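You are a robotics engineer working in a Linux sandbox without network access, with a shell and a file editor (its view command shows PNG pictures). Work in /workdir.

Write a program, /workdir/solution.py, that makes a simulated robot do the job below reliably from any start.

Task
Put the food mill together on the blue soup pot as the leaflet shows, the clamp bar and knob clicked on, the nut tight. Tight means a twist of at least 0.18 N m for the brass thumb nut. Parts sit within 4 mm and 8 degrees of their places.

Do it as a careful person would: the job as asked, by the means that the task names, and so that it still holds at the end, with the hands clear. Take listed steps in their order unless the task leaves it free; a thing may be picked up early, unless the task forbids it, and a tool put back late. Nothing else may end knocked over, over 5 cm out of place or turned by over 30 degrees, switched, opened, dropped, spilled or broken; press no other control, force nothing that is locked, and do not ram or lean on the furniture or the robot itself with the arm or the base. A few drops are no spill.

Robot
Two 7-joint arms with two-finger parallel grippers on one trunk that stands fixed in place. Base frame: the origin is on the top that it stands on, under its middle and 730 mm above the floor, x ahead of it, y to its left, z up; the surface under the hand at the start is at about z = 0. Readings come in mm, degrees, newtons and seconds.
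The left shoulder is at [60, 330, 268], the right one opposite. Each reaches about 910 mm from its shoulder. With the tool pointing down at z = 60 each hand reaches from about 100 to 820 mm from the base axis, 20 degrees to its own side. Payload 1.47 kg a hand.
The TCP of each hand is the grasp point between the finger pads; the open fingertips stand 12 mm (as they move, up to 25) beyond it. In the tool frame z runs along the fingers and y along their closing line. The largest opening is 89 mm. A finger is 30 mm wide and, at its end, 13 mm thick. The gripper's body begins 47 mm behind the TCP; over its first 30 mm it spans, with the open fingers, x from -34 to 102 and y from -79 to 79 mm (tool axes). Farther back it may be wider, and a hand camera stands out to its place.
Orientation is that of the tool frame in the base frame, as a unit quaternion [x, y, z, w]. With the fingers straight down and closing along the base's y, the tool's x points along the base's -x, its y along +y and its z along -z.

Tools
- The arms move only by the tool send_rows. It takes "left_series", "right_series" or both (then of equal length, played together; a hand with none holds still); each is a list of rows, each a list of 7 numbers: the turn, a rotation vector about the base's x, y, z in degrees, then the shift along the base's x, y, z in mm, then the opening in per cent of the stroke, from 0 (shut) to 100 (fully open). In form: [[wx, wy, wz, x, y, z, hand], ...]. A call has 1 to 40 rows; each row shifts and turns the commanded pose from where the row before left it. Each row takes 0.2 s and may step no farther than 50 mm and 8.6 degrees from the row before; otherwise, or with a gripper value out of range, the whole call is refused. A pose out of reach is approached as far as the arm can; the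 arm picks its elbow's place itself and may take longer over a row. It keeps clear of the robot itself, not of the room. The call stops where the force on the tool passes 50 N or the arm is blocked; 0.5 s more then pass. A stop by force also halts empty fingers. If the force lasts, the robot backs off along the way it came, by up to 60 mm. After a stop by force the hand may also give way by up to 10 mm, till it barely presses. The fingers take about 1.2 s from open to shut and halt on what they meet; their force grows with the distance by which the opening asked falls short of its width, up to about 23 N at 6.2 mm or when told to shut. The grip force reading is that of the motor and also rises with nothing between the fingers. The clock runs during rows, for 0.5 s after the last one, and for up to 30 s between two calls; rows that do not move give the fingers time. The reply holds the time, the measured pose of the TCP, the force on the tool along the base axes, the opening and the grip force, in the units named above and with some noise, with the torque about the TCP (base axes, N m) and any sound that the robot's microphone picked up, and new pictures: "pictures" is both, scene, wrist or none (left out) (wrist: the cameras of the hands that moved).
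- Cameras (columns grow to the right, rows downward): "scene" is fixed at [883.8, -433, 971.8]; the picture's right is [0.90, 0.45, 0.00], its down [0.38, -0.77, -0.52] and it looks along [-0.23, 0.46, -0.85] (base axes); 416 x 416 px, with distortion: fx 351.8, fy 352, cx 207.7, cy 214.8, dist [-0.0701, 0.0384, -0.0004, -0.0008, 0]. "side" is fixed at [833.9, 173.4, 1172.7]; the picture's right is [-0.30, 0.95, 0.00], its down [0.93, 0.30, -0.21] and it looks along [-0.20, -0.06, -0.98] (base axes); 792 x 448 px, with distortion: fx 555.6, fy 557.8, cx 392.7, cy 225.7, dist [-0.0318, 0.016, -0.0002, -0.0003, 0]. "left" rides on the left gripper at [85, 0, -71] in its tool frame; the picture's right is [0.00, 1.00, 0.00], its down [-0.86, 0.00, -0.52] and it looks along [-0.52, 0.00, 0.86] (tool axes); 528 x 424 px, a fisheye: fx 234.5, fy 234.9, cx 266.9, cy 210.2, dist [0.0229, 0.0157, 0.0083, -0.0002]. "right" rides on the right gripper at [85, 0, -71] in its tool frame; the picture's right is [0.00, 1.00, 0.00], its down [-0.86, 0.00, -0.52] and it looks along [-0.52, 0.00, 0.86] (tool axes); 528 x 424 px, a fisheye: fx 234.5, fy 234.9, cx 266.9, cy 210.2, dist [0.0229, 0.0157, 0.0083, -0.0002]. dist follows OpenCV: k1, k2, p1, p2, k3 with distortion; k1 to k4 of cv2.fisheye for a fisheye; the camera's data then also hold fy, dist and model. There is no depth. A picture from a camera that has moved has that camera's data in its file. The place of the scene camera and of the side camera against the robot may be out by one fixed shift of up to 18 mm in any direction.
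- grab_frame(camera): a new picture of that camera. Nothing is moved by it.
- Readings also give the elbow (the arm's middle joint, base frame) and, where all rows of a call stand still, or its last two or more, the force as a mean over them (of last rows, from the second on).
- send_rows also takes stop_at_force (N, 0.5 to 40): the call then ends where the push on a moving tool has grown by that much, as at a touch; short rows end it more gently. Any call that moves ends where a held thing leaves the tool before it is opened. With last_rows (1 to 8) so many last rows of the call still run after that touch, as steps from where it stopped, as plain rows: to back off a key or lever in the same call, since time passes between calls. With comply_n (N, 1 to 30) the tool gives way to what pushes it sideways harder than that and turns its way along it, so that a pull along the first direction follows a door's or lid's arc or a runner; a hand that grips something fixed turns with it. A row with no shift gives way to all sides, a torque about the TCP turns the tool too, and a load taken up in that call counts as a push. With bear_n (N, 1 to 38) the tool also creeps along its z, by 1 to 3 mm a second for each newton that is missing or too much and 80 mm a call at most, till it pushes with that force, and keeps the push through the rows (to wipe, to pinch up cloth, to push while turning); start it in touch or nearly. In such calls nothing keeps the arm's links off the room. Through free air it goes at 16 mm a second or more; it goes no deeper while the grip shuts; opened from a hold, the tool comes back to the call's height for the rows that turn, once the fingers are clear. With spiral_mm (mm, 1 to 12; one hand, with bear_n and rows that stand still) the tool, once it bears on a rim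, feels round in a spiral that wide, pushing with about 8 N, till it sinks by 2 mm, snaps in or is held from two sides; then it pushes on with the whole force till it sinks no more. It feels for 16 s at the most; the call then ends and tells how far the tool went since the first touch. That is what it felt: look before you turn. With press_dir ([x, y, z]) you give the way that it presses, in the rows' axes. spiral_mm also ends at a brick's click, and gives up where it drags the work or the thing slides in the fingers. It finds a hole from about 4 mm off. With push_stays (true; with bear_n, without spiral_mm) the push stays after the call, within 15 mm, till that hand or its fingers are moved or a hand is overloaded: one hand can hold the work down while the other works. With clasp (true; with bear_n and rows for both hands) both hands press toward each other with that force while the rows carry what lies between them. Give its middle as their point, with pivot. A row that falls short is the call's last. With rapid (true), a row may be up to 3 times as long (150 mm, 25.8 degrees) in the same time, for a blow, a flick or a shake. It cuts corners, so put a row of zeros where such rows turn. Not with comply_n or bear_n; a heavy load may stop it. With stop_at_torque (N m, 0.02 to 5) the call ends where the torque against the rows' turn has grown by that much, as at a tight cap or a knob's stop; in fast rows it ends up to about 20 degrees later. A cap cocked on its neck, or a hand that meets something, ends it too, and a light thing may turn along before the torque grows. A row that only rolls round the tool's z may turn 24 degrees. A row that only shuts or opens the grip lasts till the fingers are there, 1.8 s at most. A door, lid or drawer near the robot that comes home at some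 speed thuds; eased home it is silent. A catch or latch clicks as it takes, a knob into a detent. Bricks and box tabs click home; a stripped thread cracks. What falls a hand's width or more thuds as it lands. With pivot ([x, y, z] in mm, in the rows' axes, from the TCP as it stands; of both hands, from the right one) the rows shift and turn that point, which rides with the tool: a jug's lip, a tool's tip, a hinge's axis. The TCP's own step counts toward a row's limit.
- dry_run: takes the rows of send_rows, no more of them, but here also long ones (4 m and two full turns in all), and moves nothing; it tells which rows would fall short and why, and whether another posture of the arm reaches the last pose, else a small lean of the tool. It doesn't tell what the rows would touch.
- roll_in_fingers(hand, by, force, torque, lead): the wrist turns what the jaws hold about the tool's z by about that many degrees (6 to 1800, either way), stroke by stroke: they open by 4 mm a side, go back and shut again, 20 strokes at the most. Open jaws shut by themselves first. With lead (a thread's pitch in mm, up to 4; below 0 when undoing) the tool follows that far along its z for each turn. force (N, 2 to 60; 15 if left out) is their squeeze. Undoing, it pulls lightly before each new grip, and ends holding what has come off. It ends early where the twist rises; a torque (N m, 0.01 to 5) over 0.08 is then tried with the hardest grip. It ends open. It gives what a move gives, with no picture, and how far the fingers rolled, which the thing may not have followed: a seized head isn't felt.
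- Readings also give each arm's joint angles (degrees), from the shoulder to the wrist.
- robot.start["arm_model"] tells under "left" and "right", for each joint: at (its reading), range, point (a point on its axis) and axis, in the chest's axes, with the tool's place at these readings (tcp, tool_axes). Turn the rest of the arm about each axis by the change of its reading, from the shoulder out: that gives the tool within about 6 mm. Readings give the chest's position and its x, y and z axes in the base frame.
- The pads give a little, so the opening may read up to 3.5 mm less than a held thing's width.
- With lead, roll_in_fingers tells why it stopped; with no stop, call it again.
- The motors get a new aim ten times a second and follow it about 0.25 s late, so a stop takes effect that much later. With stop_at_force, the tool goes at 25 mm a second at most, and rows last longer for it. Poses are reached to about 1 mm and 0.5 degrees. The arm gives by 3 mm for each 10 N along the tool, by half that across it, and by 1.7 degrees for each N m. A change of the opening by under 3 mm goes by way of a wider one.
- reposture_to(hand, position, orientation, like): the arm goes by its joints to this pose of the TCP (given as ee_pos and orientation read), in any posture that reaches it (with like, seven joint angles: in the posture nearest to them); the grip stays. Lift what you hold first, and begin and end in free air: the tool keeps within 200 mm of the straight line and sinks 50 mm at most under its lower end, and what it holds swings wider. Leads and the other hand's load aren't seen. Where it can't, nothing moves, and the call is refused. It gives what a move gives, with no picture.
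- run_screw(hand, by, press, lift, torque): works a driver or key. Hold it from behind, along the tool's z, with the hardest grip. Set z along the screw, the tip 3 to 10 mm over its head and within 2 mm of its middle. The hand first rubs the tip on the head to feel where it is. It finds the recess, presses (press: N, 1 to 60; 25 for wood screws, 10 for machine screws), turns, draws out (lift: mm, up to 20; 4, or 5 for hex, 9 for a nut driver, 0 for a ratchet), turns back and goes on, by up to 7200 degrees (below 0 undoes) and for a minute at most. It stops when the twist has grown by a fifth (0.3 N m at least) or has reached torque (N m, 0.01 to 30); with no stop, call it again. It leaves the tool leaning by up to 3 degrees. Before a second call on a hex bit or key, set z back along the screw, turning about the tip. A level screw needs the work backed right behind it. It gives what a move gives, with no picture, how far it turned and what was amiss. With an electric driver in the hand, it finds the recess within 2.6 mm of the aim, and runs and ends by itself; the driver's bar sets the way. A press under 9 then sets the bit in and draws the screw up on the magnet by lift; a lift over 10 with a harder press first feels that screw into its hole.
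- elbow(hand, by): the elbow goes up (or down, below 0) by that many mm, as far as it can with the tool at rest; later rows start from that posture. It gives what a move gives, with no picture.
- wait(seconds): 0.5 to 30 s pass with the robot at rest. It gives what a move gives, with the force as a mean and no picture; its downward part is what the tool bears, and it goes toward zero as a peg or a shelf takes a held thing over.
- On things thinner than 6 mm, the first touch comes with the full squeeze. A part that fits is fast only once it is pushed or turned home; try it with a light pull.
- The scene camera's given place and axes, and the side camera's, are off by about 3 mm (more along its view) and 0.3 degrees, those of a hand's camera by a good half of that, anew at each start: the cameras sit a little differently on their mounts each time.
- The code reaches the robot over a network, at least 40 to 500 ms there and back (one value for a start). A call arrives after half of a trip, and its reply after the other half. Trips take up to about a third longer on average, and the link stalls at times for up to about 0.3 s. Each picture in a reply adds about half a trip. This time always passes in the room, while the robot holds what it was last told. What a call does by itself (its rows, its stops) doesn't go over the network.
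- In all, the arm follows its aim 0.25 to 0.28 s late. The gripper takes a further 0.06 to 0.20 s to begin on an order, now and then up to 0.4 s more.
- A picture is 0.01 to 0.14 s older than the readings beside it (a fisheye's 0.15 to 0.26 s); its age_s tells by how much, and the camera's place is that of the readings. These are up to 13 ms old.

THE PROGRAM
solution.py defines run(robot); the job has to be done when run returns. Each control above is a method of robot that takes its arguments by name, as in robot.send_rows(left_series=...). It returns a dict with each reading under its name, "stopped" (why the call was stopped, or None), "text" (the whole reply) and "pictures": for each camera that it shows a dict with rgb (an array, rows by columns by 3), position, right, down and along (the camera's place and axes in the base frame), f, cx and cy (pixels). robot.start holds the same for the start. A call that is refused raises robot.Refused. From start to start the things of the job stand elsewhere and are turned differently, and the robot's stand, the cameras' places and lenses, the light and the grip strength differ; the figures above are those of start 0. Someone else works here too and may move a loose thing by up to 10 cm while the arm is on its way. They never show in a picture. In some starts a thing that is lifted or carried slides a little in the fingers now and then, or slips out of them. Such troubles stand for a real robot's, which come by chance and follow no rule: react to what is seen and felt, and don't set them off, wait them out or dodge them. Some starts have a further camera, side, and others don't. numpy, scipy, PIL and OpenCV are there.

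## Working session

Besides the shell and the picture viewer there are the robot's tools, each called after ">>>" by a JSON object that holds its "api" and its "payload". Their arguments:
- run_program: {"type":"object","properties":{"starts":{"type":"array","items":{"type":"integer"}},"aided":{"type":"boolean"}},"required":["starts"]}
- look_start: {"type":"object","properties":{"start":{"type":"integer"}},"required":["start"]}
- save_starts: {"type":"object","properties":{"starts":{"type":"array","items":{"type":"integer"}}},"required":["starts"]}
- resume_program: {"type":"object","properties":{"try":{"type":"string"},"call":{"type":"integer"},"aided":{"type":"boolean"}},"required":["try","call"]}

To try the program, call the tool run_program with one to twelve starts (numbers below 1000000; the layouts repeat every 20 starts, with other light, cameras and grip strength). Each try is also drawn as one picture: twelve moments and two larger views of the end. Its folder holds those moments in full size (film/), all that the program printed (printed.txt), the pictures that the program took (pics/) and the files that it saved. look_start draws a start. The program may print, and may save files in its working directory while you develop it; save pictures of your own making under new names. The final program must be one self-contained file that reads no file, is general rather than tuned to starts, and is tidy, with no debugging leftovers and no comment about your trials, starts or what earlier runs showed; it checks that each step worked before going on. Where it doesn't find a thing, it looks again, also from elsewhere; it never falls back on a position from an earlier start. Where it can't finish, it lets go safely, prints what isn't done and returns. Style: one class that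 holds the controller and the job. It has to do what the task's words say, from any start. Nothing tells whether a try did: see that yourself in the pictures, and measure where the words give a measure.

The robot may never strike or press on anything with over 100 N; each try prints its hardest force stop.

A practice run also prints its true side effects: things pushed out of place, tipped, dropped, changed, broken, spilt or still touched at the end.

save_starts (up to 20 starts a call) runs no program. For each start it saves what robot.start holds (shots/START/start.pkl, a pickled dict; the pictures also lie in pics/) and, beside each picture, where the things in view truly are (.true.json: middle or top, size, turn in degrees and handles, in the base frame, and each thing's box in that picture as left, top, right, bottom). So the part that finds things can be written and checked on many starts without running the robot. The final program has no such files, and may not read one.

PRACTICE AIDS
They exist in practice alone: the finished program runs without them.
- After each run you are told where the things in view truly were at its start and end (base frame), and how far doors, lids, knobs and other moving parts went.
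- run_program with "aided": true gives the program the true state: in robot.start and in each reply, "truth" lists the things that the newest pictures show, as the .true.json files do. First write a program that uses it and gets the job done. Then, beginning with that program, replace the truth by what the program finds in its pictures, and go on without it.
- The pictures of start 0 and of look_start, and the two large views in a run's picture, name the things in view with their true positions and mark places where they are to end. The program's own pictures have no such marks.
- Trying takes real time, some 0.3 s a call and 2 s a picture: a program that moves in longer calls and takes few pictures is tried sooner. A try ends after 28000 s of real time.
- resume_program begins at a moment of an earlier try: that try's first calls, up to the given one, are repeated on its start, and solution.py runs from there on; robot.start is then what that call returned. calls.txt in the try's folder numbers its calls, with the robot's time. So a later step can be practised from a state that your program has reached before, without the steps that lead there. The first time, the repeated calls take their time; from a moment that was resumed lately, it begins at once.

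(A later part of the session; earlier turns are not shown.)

```bash
cd /workdir && sed -n 520,1030p src/e_job.py
```

```text
    def held_pose(self):
        return self.tool(self.load.hand) @ inverse(self.load.grip)

    def measure_grip(self, view):
        """Find how the load lies in the fingers; tells whether it is there and has slid too little to need a new grasp."""
        load, model = self.load, MODELS[self.load.name]
        expected = view.tool @ inverse(load.grip)
        frame = level(carry(view.tool, (0, 0, 12)), heading(view.tool[:3, 1]) - 90)
        slips, spread, trust = [shift(), shift(z=-5), turn(Y * 8), turn(Y * -8)], (0.8, 0.4, 2.5, 1.5, 3, 3), 0.04
        if load.name == "spring":
            slips, spread, trust = slips[:2], (0.1, 0.4, 0.8, 0.5, 0.3, 3), 0.15
        if load.name == "hopper":
            slips, spread, trust = slips + [turn(X * sag) for sag in (3, -3, 6, -6)], (0.8, 0.8, 1.5, 4, 3, 3), 0.02

        def best(slips):
            fits = [fit_edges(model, frame @ slip @ inverse(frame) @ expected, [view], spread, (6, 4, 2, 2), frame=frame)
                    for slip in slips]
            return max(fits, key=lambda fit: fit[1] + trust * (fit is fits[0]))

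        pose, score = best(slips)
        if score < PLAIN and load.name not in ("spring", "hopper"):
            far = best([turn(Y * tilt) @ shift(z=-slide) for slide in range(0, 26, 5) for tilt in range(-36, 37, 12)])
            pose, score = far if far[1] > max(score + 0.1, SEEN) else (pose, score)
        if score < (FAINT if load.name in ("spring", "hopper", "crank") else SEEN) or not self.holds():
            return False
        load.grip = inverse(pose) @ view.tool
        return apart(load.grip, load.first_grip) < 15 and askew(load.grip, load.first_grip) < 25

    def close_at(self, hand, grasp, gap):
        """Bring the fingers, opened to a gap, to a grasp and shut them; tells whether they got there."""
        self.opening[hand] = gap / 0.89
        if askew(self.tool(hand), grasp) > 12 or apart(self.tool(hand), grasp) > 80:
            self.travel(hand, grasp @ shift(z=-55), raised=True)
        self.steer_elbow(hand, [grasp @ shift(z=-42), grasp])
        self.set_gap(hand, gap)
        for height, step in ((42, 5), (6, 5), (0, 2)):
            free = self.move(hand, grasp @ shift(z=-height), step, stop_at_force=4)
            if not free:
                break
        if apart(self.tool(hand), grasp) > 4:
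            return False
        if not free:
            self.move(hand, shift(z=1.5) @ self.tool(hand))
        self.set_gap(hand, 0)
        return True

    def pick_up(self, plan):
        hand, grasp = plan.hand, plan.pose @ plan.grip
        if self.close_at(hand, grasp, plan.gap):
            self.load = plan
            plan.grip = plan.first_grip = inverse(plan.pose) @ self.tool(hand)
            if self.holds():
                self.move(hand, shift(z=25) @ self.aims[hand], 10)
                if self.measure_grip(self.look(hand)):
                    self.leave_edge()
                    return True
                if self.holds():
                    self.move(hand, plan.pose @ plan.grip, 3, stop_at_force=3)
        self.failed_grasps.append(grasp)
        self.let_go(hand, plan.gap)
        return False

    def leave_edge(self):
        """Bring a load that was taken near the counter's front edge in over the counter before it goes any higher."""
        hand, overhang = self.load.hand, self.held_pose()[0, 3] - self.counter[0, 3] + 130
        if overhang > 20:
            self.travel(hand, shift(-overhang) @ self.aims[hand], raised=True)

    def let_go(self, hand, gap, by=50):
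        """Open the fingers and draw them back."""
        self.set_gap(hand, gap)
        self.load = None
        self.move(hand, self.aims[hand] @ shift(z=-by), 12)
        self.opening[hand] = 100.0

    def set_down(self, goal):
        """Lay the load down at a pose."""
        load = self.load
        if self.holds():
            self.travel(load.hand, goal @ load.grip, raised=True)
        if self.holds():
            self.measure_grip(self.look(load.hand))
            self.move(load.hand, shift(z=20) @ goal @ load.grip, 5, stop_at_force=3)
            self.move(load.hand, shift(z=-12) @ goal @ load.grip, 2.5, stop_at_force=3)
        self.release()

    def release(self):
        """Let go of the load and keep where it is, unless it has left the fingers before."""
        load = self.load
        if self.holds():
            self.poses[load.name] = self.held_pose()
        else:
            print(f"The {load.name} slipped out of the fingers.")
            self.slip_places.append(self.tool(load.hand))
            del self.poses[load.name]
        self.let_go(load.hand, load.width + 12)

    # ---- putting a part on the mill

    def aim(self):
        """Carry the load over its place and look at both; gives the stations on the way down, or None.

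        A hand that leans far takes its first look standing upright, as it judges distance badly from the side.
        """
        load, spec = self.load, PARTS[self.load.name]
        drop = (inverse(self.seat(load.name, 0)) @ load.goal)[2, 3] if load.name == "spring" else 0
        for _ in range(3):
            seat = self.seat(load.name, yaw_of(load.goal))
            first = hover = seat @ shift(z=spec.gates[0]) @ load.grip
            if angle_between(hover[:3, 2], -Z) > 40:
                first = placed(swing(hover[:3, 2], -Z) @ hover, hover[:3, 3])
            views = self.look_from(load.hand, self.beside(load.hand, first, min(70, MODELS[load.name].radius + 15)))
            if not self.holds():
                return None
            self.travel(load.hand, hover)
            views.append(self.look(load.hand))
            if not self.measure_grip(views[-1]):
                return None
            for view in views:
                view.covers.append((MODELS[load.name], view.tool @ inverse(load.grip)))
            if self.track(views) and apart(seat, self.seat(load.name, 0)) < 12:
                break
        else:
            return None
        if spec.base != "pot":
            self.measure(spec.base, views)
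        seat = self.nearest_seat(load.name, load.goal)
        stations = [seat @ shift(z=height) for height in spec.gates]
        if load.name == "bar":
            seat = level(self.bar_seat(), yaw_of(seat))
            stations.append(seat @ shift(z=spec.gates[-1]))
        return stations + [seat @ shift(z=drop)]

    def lower(self, stations):
        """Lower the load through the stations till it touches; where it catches, try again a little to the side."""
        load, offset = self.load, shift()
        for above, below in itertools.pairwise(stations):
            last, misses = below is stations[-1], []
            while True:
                self.move(load.hand, offset @ above @ load.grip, 8)
                self.move(load.hand, offset @ below @ shift(z=-4 * last) @ load.grip, 5 if above is stations[0] else 2.5,
                          stop_at_force=3)
                if not self.holds():
                    return False
                left = (self.held_pose() - below)[:3, 3]
                if left[2] < (LEEWAY.get(load.name, 2.7) if last else 2.7):
                    break
                misses.append(left[:2])
                if len(misses) == 10 or len(misses) % 4 == 2 and not self.measure_grip(self.look(load.hand)):
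                    return False
                offset = shift(*likeliest_offset(misses, self.tool(load.hand)[:3, 1]))
        return True

    def press(self, hand, catches):
        """Push down, harder each time, until so many catches hold."""
        for force in (8, 15, 22):
            if self.catches < catches:
                self.move(hand, shift(z=-6 - force) @ self.tool(hand), 1.5, stop_at_force=force)

    def fit_on(self):
        """Put the load on the mill; tells whether it went home. A catch may take only as the hand lifts again."""
        hand, clicks, catches = self.load.hand, self.load.name in PRESS_SPOTS, self.catches + 1
        for _ in range(3):
            stations = self.aim()
            if not stations:
                return False
            down = self.lower(stations)
            if down and clicks:
                self.press(hand, catches)
            if self.catches >= catches if clicks else down:
                return True
            if not self.holds():
                return False
            low = self.tool(hand)
            for high in (shift(z=6) @ low, placed(low, (stations[0] @ self.load.grip)[:3, 3])):
                self.move(hand, high, 4)
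                if clicks and self.catches >= catches:
                    self.move(hand, low, 3, stop_at_force=3)
                    return True
        return False

    def sits_right(self, name, views):
        """Measure a part that was put on the mill, and tell whether it is in its place.

        The nut looks alike from both ends, but upside down it doesn't take the thread and sinks onto the crank.
        """
        if name != "hopper":
            self.track(views)
        fits = [fit_edges(MODELS[name], start, views, (2, 2, 2, 3, 3, 3), (6, 4, 2, 2), self.things(name))
                for start in (self.nearest_seat(name, self.poses[name]), self.poses[name])]
        pose, score = max(fits, key=lambda fit: fit[1])
        sunk = name == "nut" and score > GLIMPSED and pose[2, 3] < NUT_DOWN and apart(pose, self.seat(name, 0)) < 10
        self.poses[name] = pose @ END_FOR_END[name] if sunk else pose
        return score > GLIMPSED and self.in_place(name) and looks_like(name, pose, views, self.things(name))

    def attempt(self, name):
        """Pick a part up and put it on the mill, or down for a better grasp; tells whether it is now in its place."""
        if self.in_place(name) and self.sits_right(name, self.look_over(self.poses["pot"])):
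            return True
        plan, catches = self.approach(name), self.catches
        if not plan or not self.pick_up(plan):
            return False
        if not plan.final or not self.fit_on():
            self.set_down(plan.pose if plan.final else plan.goal)
            return False
        self.release()
        tool = self.tool(plan.hand)
        views = self.look_from(plan.hand, tool, self.beside(plan.hand, tool, 60))
        return name in self.poses and (self.sits_right(name, views) or self.catches > catches)

    def secure(self):
        """Press the bar or the knob home with shut fingertips while a catch of theirs doesn't hold."""
        names = [name for name in self.built if name in PRESS_SPOTS]
        for name, spot in 2 * [(name, spot) for name in names[::-1] for spot in PRESS_SPOTS[name]]:
            if self.catches < len(names):
                views = self.look_over(self.poses["pot"])
                self.track(views)
                self.measure(name, views)
                hand, touch = self.from_above(carry(self.poses[name], spot) + Z * fingertip(0), yaw_of(self.poses[name]))
                self.set_gap(hand, 0)
                self.travel(hand, shift(z=25) @ touch)
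                self.move(hand, shift(z=-4) @ touch, 4, stop_at_force=3)
                self.press(hand, len(names))
                self.move(hand, shift(z=50) @ touch, 12)
        if self.catches < len(names):
            raise RuntimeError(f"the {' or the '.join(names)} won't click home")

    def graspable(self, name, heights):
        pose = squared(name, self.poses[name])
        return self.best_move(name, pose, [(0, pose)], 50, heights=heights).cost < math.inf

    def pull(self):
        """The step that brings a pot within reach for the work over it, and yet leaves it near its place."""
        pot = self.poses["pot"][:3, 3]
        way = min(((arm.shoulder - pot) * (1, 1, 0) for arm in self.arms.values()), key=np.linalg.norm)
        excess = np.linalg.norm(way) - EASY_REACH
        return unit(way) * min(excess, 32) * (excess > 15)

    def draw_near(self):
        """Take a pot that stands too far off by its rim, and draw it nearer."""
        for _ in range(3):
            if not (self.pull().any() and self.track(self.look_over(self.poses["pot"])) and self.pull().any()):
                return
            pot, step = self.poses["pot"], self.pull()
            hand, grasp = self.from_above(carry(pot, Z * 88) + 68.7 * unit(step), heading(step) + 90)
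            held = self.close_at(hand, grasp, 24) and 1 < self.gap(hand) < 8
            if held:
                self.move(hand, shift(*step) @ self.aims[hand], 4, stop_at_force=20)
                self.poses["pot"] = shift(*(self.tool(hand) - grasp)[:2, 3]) @ pot
            self.let_go(hand, 24)
            if held:
                return

    def shut_in(self, name):
        """Whether a part lies so near the pot that the fingers won't get at it beside the mill."""
        pot, order = shift(*self.pull()) @ self.poses["pot"], list(PARTS)
        heights = np.maximum(self.heights(*order[:order.index(name) + 1]), terrain([(MILL, pot)]))
        return apart(self.poses[name], pot) < 170 and not self.graspable(name, heights)

    def make_room(self):
        """Lay aside the parts that the mill would shut in."""
        for name in 2 * list(PARTS)[1:]:
            if name in self.poses and self.shut_in(name):
                with contextlib.suppress(RuntimeError):
                    plan = self.approach(name)
                    if plan and self.pick_up(plan):
                        self.set_down(plan.goal)
                if self.load:
                    self.set_down(self.load.pose)

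    def slide_mill(self, step):
        """Take the hopper by its rim and push the mill, with the pot, along the counter."""
        plan = plan_push(self.poses["hopper"], step, self.arms, self.heights("hopper"))
        if plan.cost == math.inf:
            raise RuntimeError("the mill can't be pushed")
        hand = plan.hand
        self.park(OTHER[hand])
        if self.close_at(hand, plan.grasp, 22) and 2 < self.gap(hand) < 10:
            before = self.tool(hand)
            self.move(hand, shift(*step) @ self.aims[hand], 4, stop_at_force=15)
            for name in self.built[1:]:
                self.poses[name] = shift(*(self.tool(hand) - before)[:2, 3]) @ self.poses[name]
            self.follow_pot()
        self.let_go(hand, 22)
        self.track(self.look_over(self.poses["pot"]))
        self.follow_pot()

    def make_way(self, name):
        """Push the mill away from a part if that has come to lie too close to it for the fingers."""
        pot, rest = self.poses["pot"], self.heights(name, *self.built)
        away = (pot[:3, 3] - carry(self.poses[name], MODELS[name].middle)) * (1, 1, 0)
        if not 72 < np.linalg.norm(away) < 230 or self.graspable(name, self.heights(name)):
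            return
        mill = [(MODELS[each], self.poses[each]) for each in self.built]
        skin, wide = np.vstack([carry(at, model.skin) for model, at in mill]), widened(rest, 10)
        for length, swerve in itertools.product((55, 85, 120), (0, 25, -25, 50, -50, 75, -75)):
            step = carry(turn(Z * (heading(away) + swerve)), X * length)
            heights = np.maximum(rest, terrain([(model, shift(*step) @ at) for model, at in mill]))
            if (self.on_counter(carry(pot, step), 100) and min(headroom(wide, skin + step * share) for share in (0.5, 1)) > -2
                    and self.graspable(name, heights)):
                self.pot_place = pot if self.pot_place is None else self.pot_place
                self.slide_mill(step)
                return

    def bring_back(self):
        """Push a mill that has made way back to where the pot stood."""
        for _ in range(3):
            if self.pot_place is not None and apart(self.poses["pot"], self.pot_place) > 15:
                self.slide_mill((self.pot_place - self.poses["pot"])[:3, 3] * (1, 1, 0))
        self.pot_place = None

    def put_on(self, name):
        setbacks = 0
        for _ in range(12):
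            self.find(name)
            try:
                if self.attempt(name):
                    return
            except RuntimeError:
                setbacks += 1
                if setbacks == 3:
                    raise
                if self.load:
                    self.set_down(self.load.pose)
                elif "hopper" in self.built and name in self.poses:
                    self.make_way(name)
                self.poses.pop(name, None)
        raise RuntimeError(f"the {name} won't go in its place")

    # ---- the nut

    def hold_crank(self, plan):
        """Take the crank's pin between one hand's fingers; tells whether it is there."""
        hand = plan.holder
        self.park(plan.turner)
        self.opening[hand] = 36 / 0.89
        self.travel(hand, plan.hold @ shift(z=-60))
        if self.move(hand, plan.hold @ shift(z=-8), 5, stop_at_force=3) and self.move(hand, plan.hold, 3, stop_at_force=3):
            self.set_gap(hand, 0)
        self.crank_holder = hand
        return 4 < self.gap(hand) < FORK

    def ease_crank(self):
        """Let the pin settle and keep it in a loose fork: the crank droops on its shaft, and the nut has to draw it level."""
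        for gap in (FORK + 8, FORK):
            self.set_gap(self.crank_holder, gap)

    def free_crank(self):
        hand, self.crank_holder = self.crank_holder, None
        self.let_go(hand, 36)

    def reach_nut(self, hand, grasp, roll=0):
        """Lower the open fingers round the nut, ready for a roll of so many degrees; tells whether they got there."""
        self.set_gap(hand, 42)
        self.travel(hand, shift(z=25) @ grasp, onward=[grasp @ turn(Z * roll * share) for share in np.linspace(0.2, 1, 5)])
        if self.move(hand, shift(z=6) @ grasp, 5, stop_at_force=3):
            self.move(hand, grasp, 2, stop_at_force=3)
        return apart(self.tool(hand), grasp) < 3

    def turn_nut(self, hand, grasp, by):
        """Roll the nut in the fingers; gives how far they rolled until the twist rose, or None if it didn't."""
        rolled = None
        if self.reach_nut(hand, grasp, math.copysign(STROKE, by)):
            self.note(self.robot.roll_in_fingers(hand=hand, by=by, force=15, torque=TWIST, lead=math.copysign(THREAD, by)))
            self.aims[hand] = self.tool(hand)
            slipped_at = re.search(r"slip, at about (\d+\.\d+)", self.reading["text"])
            if "twist at the wrist rose" in self.reading["text"]:
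                rolled = self.reading["fingers rolled"]
            elif slipped_at and float(slipped_at[1]) >= LEAST_TWIST:
                rolled = 0
        self.let_go(hand, 42, 25)
        return rolled

    def screw_down(self, plan):
        """Turn the nut until it is seen to be down and has twice met the twist; tells whether it came to that."""
        hand, twists = plan.turner, [None, None]
        for _ in range(10):
            over = placed(plan.twist, carry(self.poses["nut"], Z * 73))
            self.opening[hand] = 100.0
            self.ease_crank()
            views = self.look_from(hand, over @ turn(Z * 80), over)
            if not self.track(views) or not self.measure("nut", views):
                return False
            self.follow_pot()
            stuck, down = None not in twists[-2:], self.poses["nut"][2, 3] < NUT_DOWN
            if stuck and down and twists[-1] < 60:
                self.nut_tight = True
                self.poses["crank"] = level(self.poses["nut"][:3, 3], yaw_of(self.poses["crank"])) @ inverse(NUT_SEAT)
                self.measure("crank", views)
                return True
            cocked = stuck and not down
            twist = self.turn_nut(hand, placed(plan.twist, carry(self.poses["nut"], Z * 28)), -180 if cocked else 720)
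            twists.append(None if cocked else twist)
        return False

    def tighten(self):
        """Turn the nut tight with one hand while the other keeps the crank and its shaft from turning along."""
        wide, failed = widened(terrain(self.fixtures), 30), []
        while len(failed) < 4:
            plan = plan_tightening(self.poses["crank"], self.arms, self.heights(), wide, failed)
            if plan.cost == math.inf:
                break
            tight = self.hold_crank(plan) and self.screw_down(plan)
            self.free_crank()
            if tight:
                return
            failed.append(plan)
            views = self.look_over(self.poses["pot"])
            self.track(views)
            for name in ("crank", "nut"):
                self.measure(name, views)
        raise RuntimeError("the nut won't come tight")

    # ---- the whole job

    def inspect(self):
        """Measure the finished mill; gives the shaft's turn to where the leaflet has it."""
        for height in (255, 285, 315):
            views = self.look_over(self.poses["pot"], height)
            if not (self.track(views) and self.measure("bar", views) and self.measure("crank", views)):
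                continue
            crank = self.poses["crank"]
            self.poses["knob"] = crank @ PARTS["knob"].seat
            self.poses["paddle"] = level((*crank[:2, 3], seat_height("paddle")), yaw_of(crank))
            if self.measure("knob", views):
                self.measure_blade(views)
                self.follow_pot()
                return np.mean([wrap(self.yaws("paddle")[0] - yaw_of(self.poses[name])) for name in ("paddle", "crank")])
        raise RuntimeError("the finished mill can't be made out")

    def true_up(self):
        """Take the mill by its tight nut, slide it to the middle of the pot and set the crank square.

        The closing fingers turn the nut a little, by the same each time, which the next turn allows for.
        """
        astray, allowance = self.inspect(), 0
        for _ in range(4):
            if self.centred(1.8) and abs(astray) < 2.5:
                break
            hand, grasp = self.from_above(carry(self.poses["nut"], Z * 28), yaw_of(self.poses["crank"]))
            if self.reach_nut(hand, grasp):
                self.set_gap(hand, 0)
                goal = level((*self.poses["pot"][:2, 3], grasp[2, 3]), yaw_of(grasp @ DOWN) + astray + allowance) @ DOWN
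                self.move(hand, shift(*unit(self.off_centre("hopper")) * -SHAFT_PLAY) @ goal, 2, stop_at_force=12)
                self.move(hand, goal, 2, stop_at_force=12)
                self.poses["crank"] = self.poses["crank"] @ turn(Z * astray)
            self.let_go(hand, 42, 25)
            astray = self.inspect()
            allowance += astray
        bar_off = math.dist(self.poses["bar"][:3, 3], self.bar_seat())
        if not self.centred(3.5) or abs(astray) > 5 or bar_off > 3.5 or not self.in_place("knob"):
            raise RuntimeError("the mill doesn't sit true on the pot")

    def build(self):
        for nearer in (0, 120, -90):
            views = self.survey(nearer)
            if self.map_counter(views):
                break
        else:
            raise RuntimeError("the counter can't be made out")
        self.take_stock(views)
        self.find("pot")
        self.built.append("pot")
        self.make_room()
        self.draw_near()
        for name in PARTS:
            self.put_on(name)
            self.built.append(name)
            self.failed_grasps, self.slip_places = [], []
            self.secure()
            print(f"The {name} is on.")
            self.bring_back()
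            if name == "nut":
                self.tighten()
                print("The nut is tight.")
        self.true_up()
        self.secure()

    def finish(self):
        """Put down what is held and take both hands away."""
        regardless = contextlib.suppress(RuntimeError, self.robot.Refused)
        with regardless:
            if self.load:
                self.set_down(self.load.pose)
        with regardless:
            if self.load:
                self.release()
            if self.crank_holder:
                self.free_crank()
        for hand in HANDS:
            with regardless:
                self.park(hand)

    def run(self):
        try:
            self.build()
            print("The food mill is put together.")
        except (RuntimeError, self.robot.Refused) as error:
            undone = [f"putting the {name} on" for name in PARTS if name not in self.built]
            undone += ["tightening the nut"] * (not self.nut_tight) + ["setting the mill true"]
            print(f"Stopped: {error}. Not done: {', '.join(undone)}.")
        if self.counter is not None:
            self.finish()


def run(robot):
    FoodMillJob(robot).run()
```

```bash
cd /workdir && cat src/b_models.py; cat debug.py; cat chk.sh
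```

```text
# --------------------------------------------------------------------------------------- models

RED, BRASS, GREY, WOOD, BUSY = range(6, 11)
AROUND = range(0, 360, 15)


def fingertip(gap):
    """How far the fingertips stand beyond the TCP at this opening."""
    return math.sqrt(55.3 ** 2 - (gap / 2 - 9) ** 2) - 30.2


def finger_outline():
    """Edges of the open fingers, in the tool's frame."""
    y, z = 44.6, fingertip(88.85)
    lines = [[(-12, y, z), (12, y, z)], [(-15.1, y, z - 3), (-15.1, y, z - 28)],
             [(15.2, y + 6.8, z - 2), (15.2, y + 6.8, z - 10)], [(15.2, y + 2.5, z - 1.1), (15.2, y + 5.8, z - 1.1)]]
    return solid(lines=[np.array(line) * (1, side, 1) for line in lines for side in (1, -1)], step=0.7)


def finger_boxes(gap, margin=0.0):
    y, z = gap / 2, fingertip(gap)
    half = [box((-15, 15), (y, y + 7), (z - 44, z)), box((-15, 15), (y + 7, y + 14), (z - 44, z - 13)),
            box((-19, 19), (y + 1, y + 24), (-47, z - 40))]
    return [np.sort(b * (1, side, 1), axis=0) + np.array([[-margin], [margin]]) for b in half for side in (1, -1)]


def blade(radius, count):
    """Points of the paddle's blade, which rises anticlockwise from the paddle's x axis."""
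    angle = np.radians(np.linspace(0, 330.5, count))
    return np.c_[radius * np.cos(angle), radius * np.sin(angle), 2 + 3.4 * angle]


def turned(yaws, *rests):
    return [turn(Z * yaw) @ turn(rest) for rest in rests or [(0, 0, 0)] for yaw in yaws]


def kind(model, rests, colour=None, patch=lambda skin: skin):
    """Give a model the ways it may lie, and the colour that a patch of its skin shows."""
    model.rests, model.colour, model.patch = rests, colour, patch(model.skin)
    return model


UPRIGHT = turned([0])
MODELS = {
    "counter": kind(solid(lines=[[(-400, -603, 0), (0, -603, 0), (0, 603, 0), (-400, 603, 0)]], step=8),
                    turned(np.arange(-3, 3.1, 0.5))),
    "leaflet": kind(solid(boxes=[box((-0.5, 0), (-211, 211), (0, 302))], step=6),
                    turned(np.arange(-24, 24.1, 1.5), Y * -29.4), GREY, lambda skin: skin[skin[:, 2] < 45]),
    "board": kind(solid(boxes=[box((-139, 139), (-149.5, 149.5), (0, 8.5))], step=6),
                  turned(range(0, 180, 2)), WOOD, lambda skin: skin[skin[:, 2] > 8]),
    "fittings": kind(solid([rod(5.4, 9, 29, shift(-64, 75))],
                           [box((104.5, 115.5), (-45.5, 45.5), (9, 14))]), UPRIGHT),
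    "pot": kind(solid([lathe([(0, 0), (70.1, 0), (70.6, 88.8), (66.9, 88.4), (66.8, 5.5), (0, 5.5)])], step=3),
                UPRIGHT, GREY, lambda skin: skin[skin[:, 2] > 88]),
    "hopper": kind(solid([lathe([(52.7, 0), (62, 0), (67, 19), (77.9, 19), (77.9, 21.5), (69.5, 21.5), (84.6, 68.6),
                                 (82.6, 70.8), (61.2, 2), (52.7, 2)]),
                          lathe([(0, 96), (7.5, 96), (9.5, 112), (9.5, 158), (5.5, 166), (0, 166)],
                                shift(z=47.5) @ turn(Y * 90))],
                         [box((80, 96), (-8, 8), (46, 50))], step=3),
                   turned(range(0, 360, 6)), RED, lambda skin: skin[skin[:, 0] > 100]),
    "disc": kind(solid([rod(58.4, 0, 3), lathe([(0, 3), (5.8, 3), (5.8, 23), (4, 25.7), (0, 25.7)])], step=2),
                 UPRIGHT + turned(AROUND[::2], Y * 10, Y * 159), GREY),
    "paddle": kind(solid([rod(13, 10, 31), rod(6.25, 31, 88),
                          lathe([(0, 101.3), (3, 101.3), (3, 111.2), (1.7, 112.7), (0, 112.7)])],
                         [box((-3.8, 3.8), (-3.8, 3.8), (88, 101.3))], [[(13, 0, 2), *blade(54, 121), (11.3, -6.4, 21.6)]],
                         [blade(radius, 2 * radius) for radius in range(16, 54, 4)]),
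                   turned(AROUND[::2], Y * 0, Y * 18, Y * -18, X * 18, X * -18) + turned(AROUND, Y * 116, Y * -116),
                   GREY, lambda skin: skin[skin[:, 2] < 25]),
    "spring": kind(solid([tube(7.4, 9.4, 1, 29)], step=1), UPRIGHT + turned(AROUND[:12], Y * 90), BUSY),
    "bar": kind(solid([tube(7.5, 13.7, 9.5, 30.3)],
                      [box(sorted((9 * side, 90 * side)), (-10.7, 10.7), (10, 15.6)) for side in (1, -1)]
                      + [box(sorted((87 * side, 90 * side)), (-10.2, 10.2), (0, 10)) for side in (1, -1)]),
                turned(range(0, 180, 5), X * 0, X * 180) + turned(range(0, 360, 6), X * 90), RED),
    "crank": kind(solid([lathe([(0, 3.5), (3.9, 3.5), (3.9, 28.2), (2.6, 29.7), (0, 29.7)], shift(62))],
                        [box((-11, 4.5), (4.5, 11), (0, 13.8)), box((4.5, 11), (-4.5, 11), (0, 13.8)),
                         box((-4.5, 11), (-11, -4.5), (0, 13.8)), box((-11, -4.5), (-11, 4.5), (0, 13.8)),
                         box((11, 71.6), (-8, 8), (0, 3.5))], step=1),
                  turned(range(0, 360, 10), Y * 0, Y * 14, Y * -14, X * 25, X * -25, X * 90, X * -90, Y * -168), GREY),
    "nut": kind(solid([lathe([(3.15, 0), (13.2, 0), (13.2, 14.9), (12.7, 15.6), (3.15, 15.6)])], step=1),
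                UPRIGHT + turned(AROUND[::3], Y * 30) + turned(AROUND[:12], Y * 90), BRASS),
    "knob": kind(solid([lathe([(0, 0), (9, 0), (12.1, 10.6), (12.9, 22.3), (11.9, 33.1), (5.3, 37.7), (0, 38)])], step=1),
                 UPRIGHT + turned(AROUND, Y * 90), RED),
}
BLADE_ENDS = solid(lines=[[(13, 0, 2), (54, 0, 2)], [blade(54, 2)[1], (11.3, -6.4, 21.6)]], step=1)
MILL, ROUND = solid([rod(91, 0, 146)], step=3), ("disc", "spring", "nut", "knob")
END_FOR_END = {name: shift(z=length) @ turn(X * 180) for name, length in (("spring", 30), ("nut", 15.6), ("knob", 39))}
MOUNT = shift(85.15, 0, -70.25) @ turn(Y * -31.125) @ turn(Z * 90)


import pickle, time, traceback, builtins
np.set_printoptions(precision=1, suppress=True, linewidth=200)
LOG = SimpleNamespace(calls=0, looks=[], truth={}, job=None, f=open('trace.txt', 'w'), wall=999, j1=999, elbows=0, notes=[], leaf=None)
def desc(T): return f"{T[:3,3]} y{yaw_of(T):.1f} t{tilt_of(T):.1f}"
def say(*a): builtins.print(f"{LOG.job.reading['time_s']:.0f}s #{LOG.calls}", *a, file=LOG.f, flush=True)
def print(*a):
    say('>>', *a)
    if 'is on' not in a[0]: builtins.print(*a)
def versus(name, pose):
    t = LOG.truth.get(name)
    if not t or pose is None: return ''
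    return f"[err {carry(pose, MODELS[name].middle) - t['centre']} y{t['yaw']:.0f} t{t['tilt']}]"
def wrapm(name, after):
    f = getattr(FoodMillJob, name)
    def g(self, *a, **k):
        LOG.job = self
        r = f(self, *a, **k); after(self, r, *a, **k); return r
    setattr(FoodMillJob, name, g)
def _note(s, r, reply):
    LOG.calls += 1
    for t in reply.get('truth') or []:
        key = {'arm': 'crank'}.get(t['name'].split()[-1], t['name'].split()[-1]); old = LOG.truth.get(key); LOG.truth[key] = t
        if old and key not in ('board', 'shaker') and not (s.load and s.load.name == key) and key not in s.built[1:] and np.abs(np.subtract(old['centre'], t['centre'])).max() > 4 and key != getattr(LOG, 'last', 0):
            say('   MOVED', key, old['centre'], t['centre'], t['tilt'])
    if s.load: LOG.last = s.load.name
    if s.counter is not None: LOG.wall = min(LOG.wall, s.counter[1, 3] + 603 - reply['left_elbow'][1])
    LOG.j1 = min(LOG.j1, reply['left_joint angles'][0])
    for l in reply['text'].split('\n'):
        if 'so far' in l and l not in LOG.notes: LOG.notes.append(l); say('   !!', l[:200], np.round(s.joints('left')), np.round(s.joints('right')))
        if not l.startswith(("time_s", "left_", "right_", "chest")) and not l.endswith("as far as the arm can: row 1") and not l.startswith(("fingers rolled", "strokes", "stopped: the twist")) and 'allow a turn' not in l and 'so far' not in l and 'as much as was asked' not in l: say('   !', l[:230])
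wrapm('note', _note)
def _shots(s, r, hands):
    for hand, p, tool, gap in r:
        LOG.looks.append(dict(call=LOG.calls, hand=hand, png=cv2.imencode('.png', p['rgb'])[1], pic={k: v for k, v in p.items() if k != 'rgb'}, tool=tool, gap=gap,
                              poses=dict(s.poses), built=list(s.built), load=s.load and dict(vars(s.load)), truth=dict(LOG.truth), ruled=list(s.false_sightings),
                              tools={h: s.tool(h) for h in HANDS}))
wrapm('shots', _shots)
wrapm('search', lambda s, r, name, views, around=None, floor=4: say('search', name, f'{r[1]:.2f}', floor > 50 and floor or '', r[0] is not None and desc(r[0]), versus(name, r[0])) if around is not None or s.built else None)
wrapm('approach', lambda s, p, name: say('APPROACH', name, p and f"{p.hand} final={p.final} cost {p.cost:.1f} w{p.width} gap {p.gap} grip {p.grip[:3,3]} pitch {angle_between(p.grip[:3,2],-Z):.0f} goalyaw {yaw_of(p.goal):.0f} j {np.round(s.reading[p.hand+'_joint angles']).astype(int)}"))
wrapm('pick_up', lambda s, r, p: say('pick_up', r, 'gap', s.gap(p.hand)))
_mg = FoodMillJob.measure_grip
def mg(s, view):
    g = s.load.grip; r = _mg(s, view); d = inverse(s.load.grip) @ g
    say('  grip', r, 'moved(tool)', (inverse(s.load.grip) - inverse(g))[:3, 3], rotation_of(d), LOG.scores, 'gap', s.gap(s.load.hand), versus(s.load.name, s.held_pose())); return r
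FoodMillJob.measure_grip = mg
_fe, _ft = fit_edges, fit_together
def fit_together(things, *a, **k):
    r = _ft(things, *a, **k); LOG.score = r[1]; LOG.scores = getattr(LOG, 'scores', [])[-3:] + [round(r[1], 2)]; return r
_tr = FoodMillJob.track
def tr(s, views):
    p = s.poses['pot']; r = _tr(s, views)
    say('  track', r, LOG.scores[-1:], (s.poses['pot'] - p)[:3, 3], versus('pot', s.poses['pot'])); return r
FoodMillJob.track = tr
wrapm('measure', lambda s, r, name, views: say('  measure', name, r, LOG.scores[-3:] if name in ('paddle', 'crank') else LOG.scores[-1:], desc(s.poses[name]), versus(name, s.poses[name])))
_mv = FoodMillJob.move
def mv(s, hand, pose, step=20, **k):
    r = _mv(s, hand, pose, step, **k)
    if 'stop_at_force' in k and (not r or apart(s.tool(hand), pose) > 2.5):
        say('    guarded', r, 'left', (s.tool(hand) - pose)[:3, 3], 'F', s.reading[hand + '_wrist_force'], s.load and 'part ' + desc(s.held_pose()))
    return r
FoodMillJob.move = mv
wrapm('lower', lambda s, r, stations: say('lower', r, desc(s.held_pose()), 'aim', desc(stations[-1])))
wrapm('sits_right', lambda s, r, name, views: say('SITS', name, r, LOG.scores[-2:], desc(s.poses[name]), 'off', (inverse(s.seat(name, 0)) @ s.poses[name])[:3, 3], versus(name, s.poses[name])))
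wrapm('survey', lambda s, r, *a: say('survey', a))
wrapm('set_down', lambda s, r, *a: say('set down'))
wrapm('hold_crank', lambda s, r, p: say('HOLD', r, p.holder, f'{p.cost:.1f}', 'gap', s.gap(p.holder), np.round(s.joints(p.holder))))
wrapm('turn_nut', lambda s, r, hand, grasp, by: say('turn_nut', by, r, 'holder F', s.reading[s.crank_holder + '_wrist_force']))
_run = run
def run(robot):
    try:
        _run(robot)
    except Exception:
        builtins.print(traceback.format_exc()[-500:]); say(traceback.format_exc())
    j = LOG.job
    say('END', j.built, f'cpu {time.process_time():.0f} elbow-wall {LOG.wall:.0f} j1 {LOG.j1} steps {LOG.elbows}')
    pickle.dump(dict(looks=LOG.looks, mounts=j.mounts, chromas=j.chromas, counter=j.counter, fixtures=[p for _, p in j.fixtures], poses=j.poses), open('log.pkl', 'wb'))
def _insp(s, r):
    t = LOG.truth
    say('INSPECT', -s.off_centre('hopper')[:2], -s.off_centre('crank')[:2], f'{r:.1f}', *(['true', np.subtract(t['pot']['centre'], t['disc']['centre'])[:2] if 'disc' in t else '', 'nut', np.subtract(t['pot']['centre'], t['nut']['centre'])[:2], [t[k]['yaw'] for k in ('hopper', 'paddle', 'crank')]] if t else []))
wrapm('inspect', _insp)

_se = FoodMillJob.steer_elbow
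def se(s, hand, poses):
    c, j = LOG.calls, s.joints(hand); _se(s, hand, poses)
    if LOG.calls > c: LOG.elbows += LOG.calls - c; say('    steer', hand, LOG.calls - c, np.round(j), '->', np.round(s.joints(hand)))
FoodMillJob.steer_elbow = se
wrapm('shut_in', lambda s, r, name: r and say('SHUT IN', name))
wrapm('slide_mill', lambda s, r, step: say('SLID', step, desc(s.poses['hopper']), desc(s.poses['pot']), versus('pot', s.poses['pot']), LOG.truth.get('pot', {}).get('centre'), LOG.truth.get('hopper', {}).get('yaw')))
wrapm('measure_blade', lambda s, r, views: say('  blade', f"{yaw_of(s.poses['paddle']):.1f}", versus('paddle', s.poses['paddle'])))

def rel():
    t = LOG.truth
    if not t: return ''
    return f"p{t['paddle']['yaw']:.0f} c-p{wrap(t['crank']['yaw']-t['paddle']['yaw']):+.0f} n-p{wrap(t['nut']['yaw']-t['paddle']['yaw']):+.0f} nz{t['nut']['centre'][2]} cz{t['crank']['centre'][2]} ct{t['crank']['tilt']} pt{t['paddle']['tilt']} h{t['hopper']['yaw']}"
_tn = FoodMillJob.turn_nut
def tn(s, hand, grasp, by):
    say('NUT before', rel()); return _tn(s, hand, grasp, by)
FoodMillJob.turn_nut = tn
wrapm('screw_down', lambda s, r, plan: say('NUT done', r, rel()))
wrapm('true_up', lambda s, r: say('NUT end', rel()))
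wrapm('draw_near', lambda s, r: say('DRAWN', desc(s.poses['pot']), s.pull()))
wrapm('close_at', lambda s, r, hand, grasp, gap: gap in (22, 24) and s.load is None and say('  close_at', r, s.gap(hand), (s.tool(hand) - grasp)[:3, 3]))
r=$1; shift
for s in "$@"; do echo "== $s"; grep -E "!|False|None|slip|SHUT|SLID|set down|END|survey|INSPECT|Stopped" runs/${r}_start$s/trace.txt | grep -v "guarded\|heard: snap\|heard: click\|turn_nut" | cut -c1-190; done
```

```bash
cd /workdir && grep -n "nut\|NUT" runs/043_start89/trace.txt | head -70 | cut -c1-200; echo; grep -h "SITS nut" runs/04[0-3]_*/trace.txt | cut -c1-160; echo; for r in runs/04[1-3]_*; do echo $r; grep -E "measure nut|turn_nut" $r/trace.txt | head -14 | sed -E 's/.*measure nut [A-Za-z]+ \[[0-9.]+\] \[ *[-0-9.]+ +[-0-9.]+ +([0-9.]+) *\].*/z\1/; s/.*turn_nut ([-0-9]+) ([A-Za-z0-9.-]+) .*/(\1:\2)/' | tr '\n' ' '; echo; done; grep -h -B3 "SITS nut" runs/04[1-3]_*/trace.txt | grep lower | cut -c1-150
```

```text
80:409s #227 search nut 0.65  [ 560.4 -402.6    8.1] y-89.5 t38.1 
81:409s #227 APPROACH nut right final=True cost 10.6 w26.6 gap 42.6 grip [ 0.  -0.  27.9] pitch 0 goalyaw -75 j [-14  38 -17  95  43  79  36]
86:427s #237 >> The nut slipped out of the fingers.
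91:463s #258 search nut 0.59  [ 563.7 -193.4   22.4] y77.2 t90.8 
92:463s #258 search nut 0.59  [ 563.5 -193.4   22.4] y76.3 t90.8 
93:486s #268 search nut 0.53  [ 562.6 -193.1   17.8] y75.7 t88.6 
94:486s #268 APPROACH nut left final=True cost 16.7 w26.6 gap 42.6 grip [-17.    0.   15.4] pitch 66 goalyaw -105 j [ 36  45   2  71  26  56 -78]
104:534s #297 SITS nut True [0.59, 0.57] [593.   22.8 181.9] y-105.0 t5.6 off [-0.2 -0.9 -3.1] 
105:534s #297 >> The nut is on.
109:577s #324   measure nut True [0.63] [593.2  22.9 179.7] y-105.2 t1.4 
110:577s #324 NUT before 
111:636s #331 turn_nut 720 None holder F [-0.2, -0.1, 0.6]
113:649s #341   measure nut True [0.67] [593.   23.8 180. ] y-105.1 t2.5 
114:649s #341 NUT before 
115:708s #348 turn_nut 720 None holder F [0.5, -0.1, 0.4]
117:720s #358   measure nut True [0.65] [592.7  22.6 180. ] y-105.2 t1.8 
118:720s #358 NUT before 
119:780s #365 turn_nut 720 None holder F [0.0, 0.5, 0.2]
121:792s #375   measure nut True [0.64] [592.8  22.2 179.8] y-105.1 t1.9 
122:792s #375 NUT before 
123:852s #382 turn_nut 720 None holder F [-0.3, 0.4, 0.2]
125:864s #392   measure nut True [0.63] [592.5  23.  180. ] y-105.2 t2.4 
126:864s #392 NUT before 
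127:924s #399 turn_nut 720 None holder F [0.5, -0.1, -0.6]
129:937s #409   measure nut True [0.63] [592.6  22.5 179.9] y-105.1 t1.3 
130:937s #409 NUT before 
131:996s #416 turn_nut 720 None holder F [-0.6, -0.2, -0.2]
133:1008s #426   measure nut True [0.63] [592.9  21.7 180.5] y-105.2 t1.1 
134:1008s #426 NUT before 
135:1068s #433 turn_nut 720 None holder F [-0.1, 0.5, 0.1]
137:1080s #443   measure nut True [0.64] [592.6  22.1 180. ] y-105.1 t1.6 
138:1080s #443 NUT before 
139:1140s #450 turn_nut 720 None holder F [0.0, 0.0, 0.4]
141:1152s #460   measure nut True [0.65] [592.9  22.6 180.1] y-105.2 t2.2 
142:1152s #460 NUT before 
143:1212s #467 turn_nut 720 None holder F [0.0, -0.4, 0.5]
145:1224s #477   measure nut True [0.65] [592.5  22.7 179.8] y-105.2 t2.6 
146:1224s #477 NUT before 
147:1284s #484 turn_nut 720 None holder F [0.2, 0.4, 0.2]
148:1284s #484 NUT done False 
151:1315s #504   measure nut True [0.65] [592.4  22.5 180. ] y-105.3 t3.6 
154:1354s #528   measure nut True [0.65] [592.8  22.1 180.3] y-105.2 t3.1 
155:1354s #528 NUT before 
156:1413s #535 turn_nut 720 None holder F [0.1, -0.2, 0.4]
158:1426s #545   measure nut True [0.66] [593.2  21.4 179.7] y-105.0 t2.2 
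159:1426s #545 NUT before 
160:1485s #552 turn_nut 720 None holder F [-0.4, -0.5, 0.6]
162:1498s #562   measure nut True [0.64] [593.2  20.7 180.2] y-105.1 t2.3 
163:1498s #562 NUT before 
164:1558s #569 turn_nut 720 None holder F [0.1, -0.1, -0.5]
166:1570s #579   measure nut True [0.67] [593.3  20.6 180.5] y-105.1 t2.3 
167:1570s #579 NUT before 
168:1629s #586 turn_nut 720 None holder F [0.4, 1.4, -0.4]
170:1642s #596   measure nut True [0.66] [593.4  20.7 180.1] y-105.0 t2.6 
171:1642s #596 NUT before 
172:1701s #603 turn_nut 720 None holder F [0.0, -0.7, 0.1]
174:1714s #613   measure nut True [0.63] [592.8  20.4 180. ] y-105.1 t1.7 
175:1714s #613 NUT before 
176:1773s #620 turn_nut 720 None holder F [0.7, -0.4, -0.1]
178:1786s #630   measure nut True [0.63] [593.5  20.3 180. ] y-105.0 t1.9 
179:1786s #630 NUT before 
180:1846s #637 turn_nut 720 None holder F [0.8, -0.1, -0.1]
182:1859s #647   measure nut True [0.64] [593.4  20.2 180. ] y-105.1 t2.7 
183:1859s #647 NUT before 
184:1918s #654 turn_nut 720 None holder F [0.1, -0.5, 0.2]
186:1930s #664   measure nut True [0.64] [593.2  20.3 180.1] y-105.1 t2.7 
187:1930s #664 NUT before 
188:1990s #671 turn_nut 720 None holder F [-0.4, 0.8, 0.6]
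190:2003s #681   measure nut True [0.64] [593.   20.3 180.1] y-105.0 t1.9 
191:2003s #681 NUT before 

688s #289 SITS nut True [0.73, 0.73] [630.2 -36.  185.4] y165.0 t1.5 off [ 0.2 -0.8  0.4] 
541s #250 SITS nut True [0.71, 0.71] [567.7  70.1 185.4] y150.0 t1.0 off [ 0.9 -0.5  0.4] 
508s #268 SITS nut True [0.67, 0.67] [466.1  54.5 184.3] y135.1 t1.3 off [-0.5  1.4 -0.7] 
456s #250 SITS nut True [0.72, 0.71] [581.  -76.1 184.7] y135.0 t2.9 off [-2.   0.7 -0.3] 
565s #261 SITS nut True [0.81, 0.81] [641.9 -44.7 185.1] y-29.9 t0.8 off [-0.1  0.   0.1] 
532s #276 SITS nut True [0.66, 0.66] [454.9 179.8 184.8] y120.0 t1.1 off [ 0.7  1.  -0.2] 
511s #247 SITS nut True [0.59, 0.59] [527.9  -2.6 185.7] y15.0 t0.5 off [-0.9  0.1  0.7] 
561s #277 SITS nut True [0.58, 0.58] [499.1 -73.  186. ] y-15.0 t0.6 off [ 0.2 -0.3  1. ] 
647s #309 SITS nut True [0.8, 0.8] [617.5  14.4 185.5] y150.0 t1.2 off [-0.6 -0.1  0.5] 
454s #250 SITS nut True [0.69, 0.7] [506.3  32.9 184.3] y-119.9 t1.0 off [-0.8 -0.4 -0.7] 
571s #252 SITS nut True [0.62, 0.63] [515.  -75.3 184.1] y135.2 t1.2 off [ 0.2  0.  -0.9] 
546s #273 SITS nut True [0.72, 0.72] [439.7  10.1 184.5] y135.0 t1.6 off [-0.2  0.6 -0.5] 
485s #259 SITS nut True [0.66, 0.67] [447.9 126.6 183.8] y-165.4 t1.1 off [-0.4  0.6 -1.1] 
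561s #292 SITS nut True [0.68, 0.68] [455.9  93.3 184.9] y135.0 t1.7 off [ 0.3  0.5 -0.1] 
488s #265 SITS nut True [0.7, 0.7] [482.2 -31.7 184.4] y-135.0 t1.0 off [ 0.2  1.7 -0.6] 
534s #297 SITS nut True [0.59, 0.57] [593.   22.8 181.9] y-105.0 t5.6 off [-0.2 -0.9 -3.1] 
489s #243 SITS nut True [0.71, 0.71] [627.8 -35.6 185.5] y150.0 t2.0 off [-0.1  1.3  0.5] 
613s #301 SITS nut True [0.67, 0.67] [567.5  69.8 184.4] y-164.9 t0.9 off [ 0.5 -0.3 -0.6] 
533s #249 SITS nut True [0.69, 0.69] [464.   54.3 184.5] y134.8 t1.0 off [ 0.8 -0.1 -0.5] 

runs/041_start80
z186. (720:None) z183.6 (720:None) z181.5 (720:None) z179.7 (720:180.0) z179.5 (720:11.0) z179.6 
runs/041_start81
z185.4 (720:None) z183.7 (720:None) z181.7 (720:None) z179.9 (720:191.0) z179.6 (720:11.0) z179.1 
runs/041_start82
z185.4 (720:None) z183.4 (720:None) z181.5 (720:None) z179.3 (720:212.0) z178.9 (720:46.0) z179. 
runs/041_start98
z185.8 (720:None) z183.5 (720:None) z182.2 (720:None) z179.8 (720:201.0) z179.1 (720:30.0) z179.7 
runs/041_start99
z185.4 (720:None) z183.7 (720:None) z181.4 (720:None) z179.9 (720:126.0) z178.9 (720:49.0) z179.1 
runs/042_start83

runs/042_start84
z185.2 (720:None) z182.9 (720:None) z181.7 (720:None) z179.5 (720:190.0) z179.1 (720:58.0) z179.2 
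runs/042_start85
z185. (720:None) z183.1 (720:None) z181.3 (720:None) z179. (720:214.0) z178.9 (720:45.0) z178.9 
runs/042_start87
z185.3 (720:None) z183.3 (720:None) z181.4 (720:None) z179.3 (720:188.0) z179.3 (720:8.0) z179.2 
runs/042_start88
z185.6 (720:None) z183.7 (720:None) z181.7 (720:None) z179.4 (720:188.0) z179.4 (720:2.0) z179.3 
runs/043_start103
z184.7 (720:None) z183.5 (720:None) z181.3 (720:None) z179.7 (720:666.0) z179.2 (720:54.0) z179.2 
runs/043_start89
z179.7 (720:None) z180. (720:None) z180. (720:None) z179.8 (720:None) z180. (720:None) z179.9 (720:None) z180.5 (720:None) 
runs/043_start90
z185.2 (720:None) z183.2 (720:None) z181.2 (720:None) z179.1 (720:253.0) z178.6 (720:192.0) z178.8 (720:55.0) z178.7 
runs/043_start91
z185.4 (720:None) z183.7 (720:None) z182. (720:None) z179.7 (720:220.0) z179.3 (720:54.0) z178.9 
runs/043_start92
z185.5 (720:None) z183.9 (720:None) z181.8 (720:None) z179.5 (720:197.0) z179.8 (720:45.0) z179.9 
524s #270 lower True [454.3 179.8 184.3] y120.0 t0.5 aim [454.3 178.5 185. ] y120.0 t0.5
501s #241 lower True [529.1  -2.2 184.9] y14.9 t0.4 aim [529.   -2.9 185. ] y15.0 t0.1
553s #271 lower True [498.3 -72.9 184.2] y-15.0 t0.1 aim [498.9 -72.5 185. ] y-15.0 t0.2
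639s #303 lower True [617.8  13.8 184.3] y150.2 t1.0 aim [617.8  14.3 185. ] y150.0 t0.7
446s #244 lower True [505.9  32.5 183.8] y-119.9 t0.3 aim [507.2  33.2 185. ] y-120.0 t0.1
560s #246 lower True [515.1 -75.1 183.4] y135.2 t0.3 aim [514.7 -75.4 185. ] y135.0 t0.1
537s #267 lower True [440.4   9.1 185. ] y134.6 t0.2 aim [439.9   9.6 185. ] y135.0 t0.1
476s #253 lower True [448.  126.9 183.8] y-165.4 t0.5 aim [448.1 126.1 185. ] y-165.0 t0.5
552s #286 lower True [455.7  93.1 184.3] y135.1 t0.1 aim [455.3  92.7 185. ] y135.0 t0.2
480s #259 lower True [482.  -32.6 184.5] y-135.3 t0.8 aim [482.1 -33.3 185. ] y-135.0 t0.7
526s #291 lower True [592.7  22.9 180.6] y-104.8 t0.8 aim [593.9  24.4 185. ] y-105.0 t0.9
480s #237 lower True [627.5 -36.4 183.9] y149.9 t1.0 aim [628. -37. 185.] y150.0 t0.9
604s #295 lower True [567.2  69.4 183.8] y-164.9 t0.5 aim [567.2  69.9 185. ] y-165.0 t0.4
523s #243 lower True [463.7  54.5 184.2] y134.8 t0.2 aim [463.3  54.3 185. ] y135.0 t0.3
```

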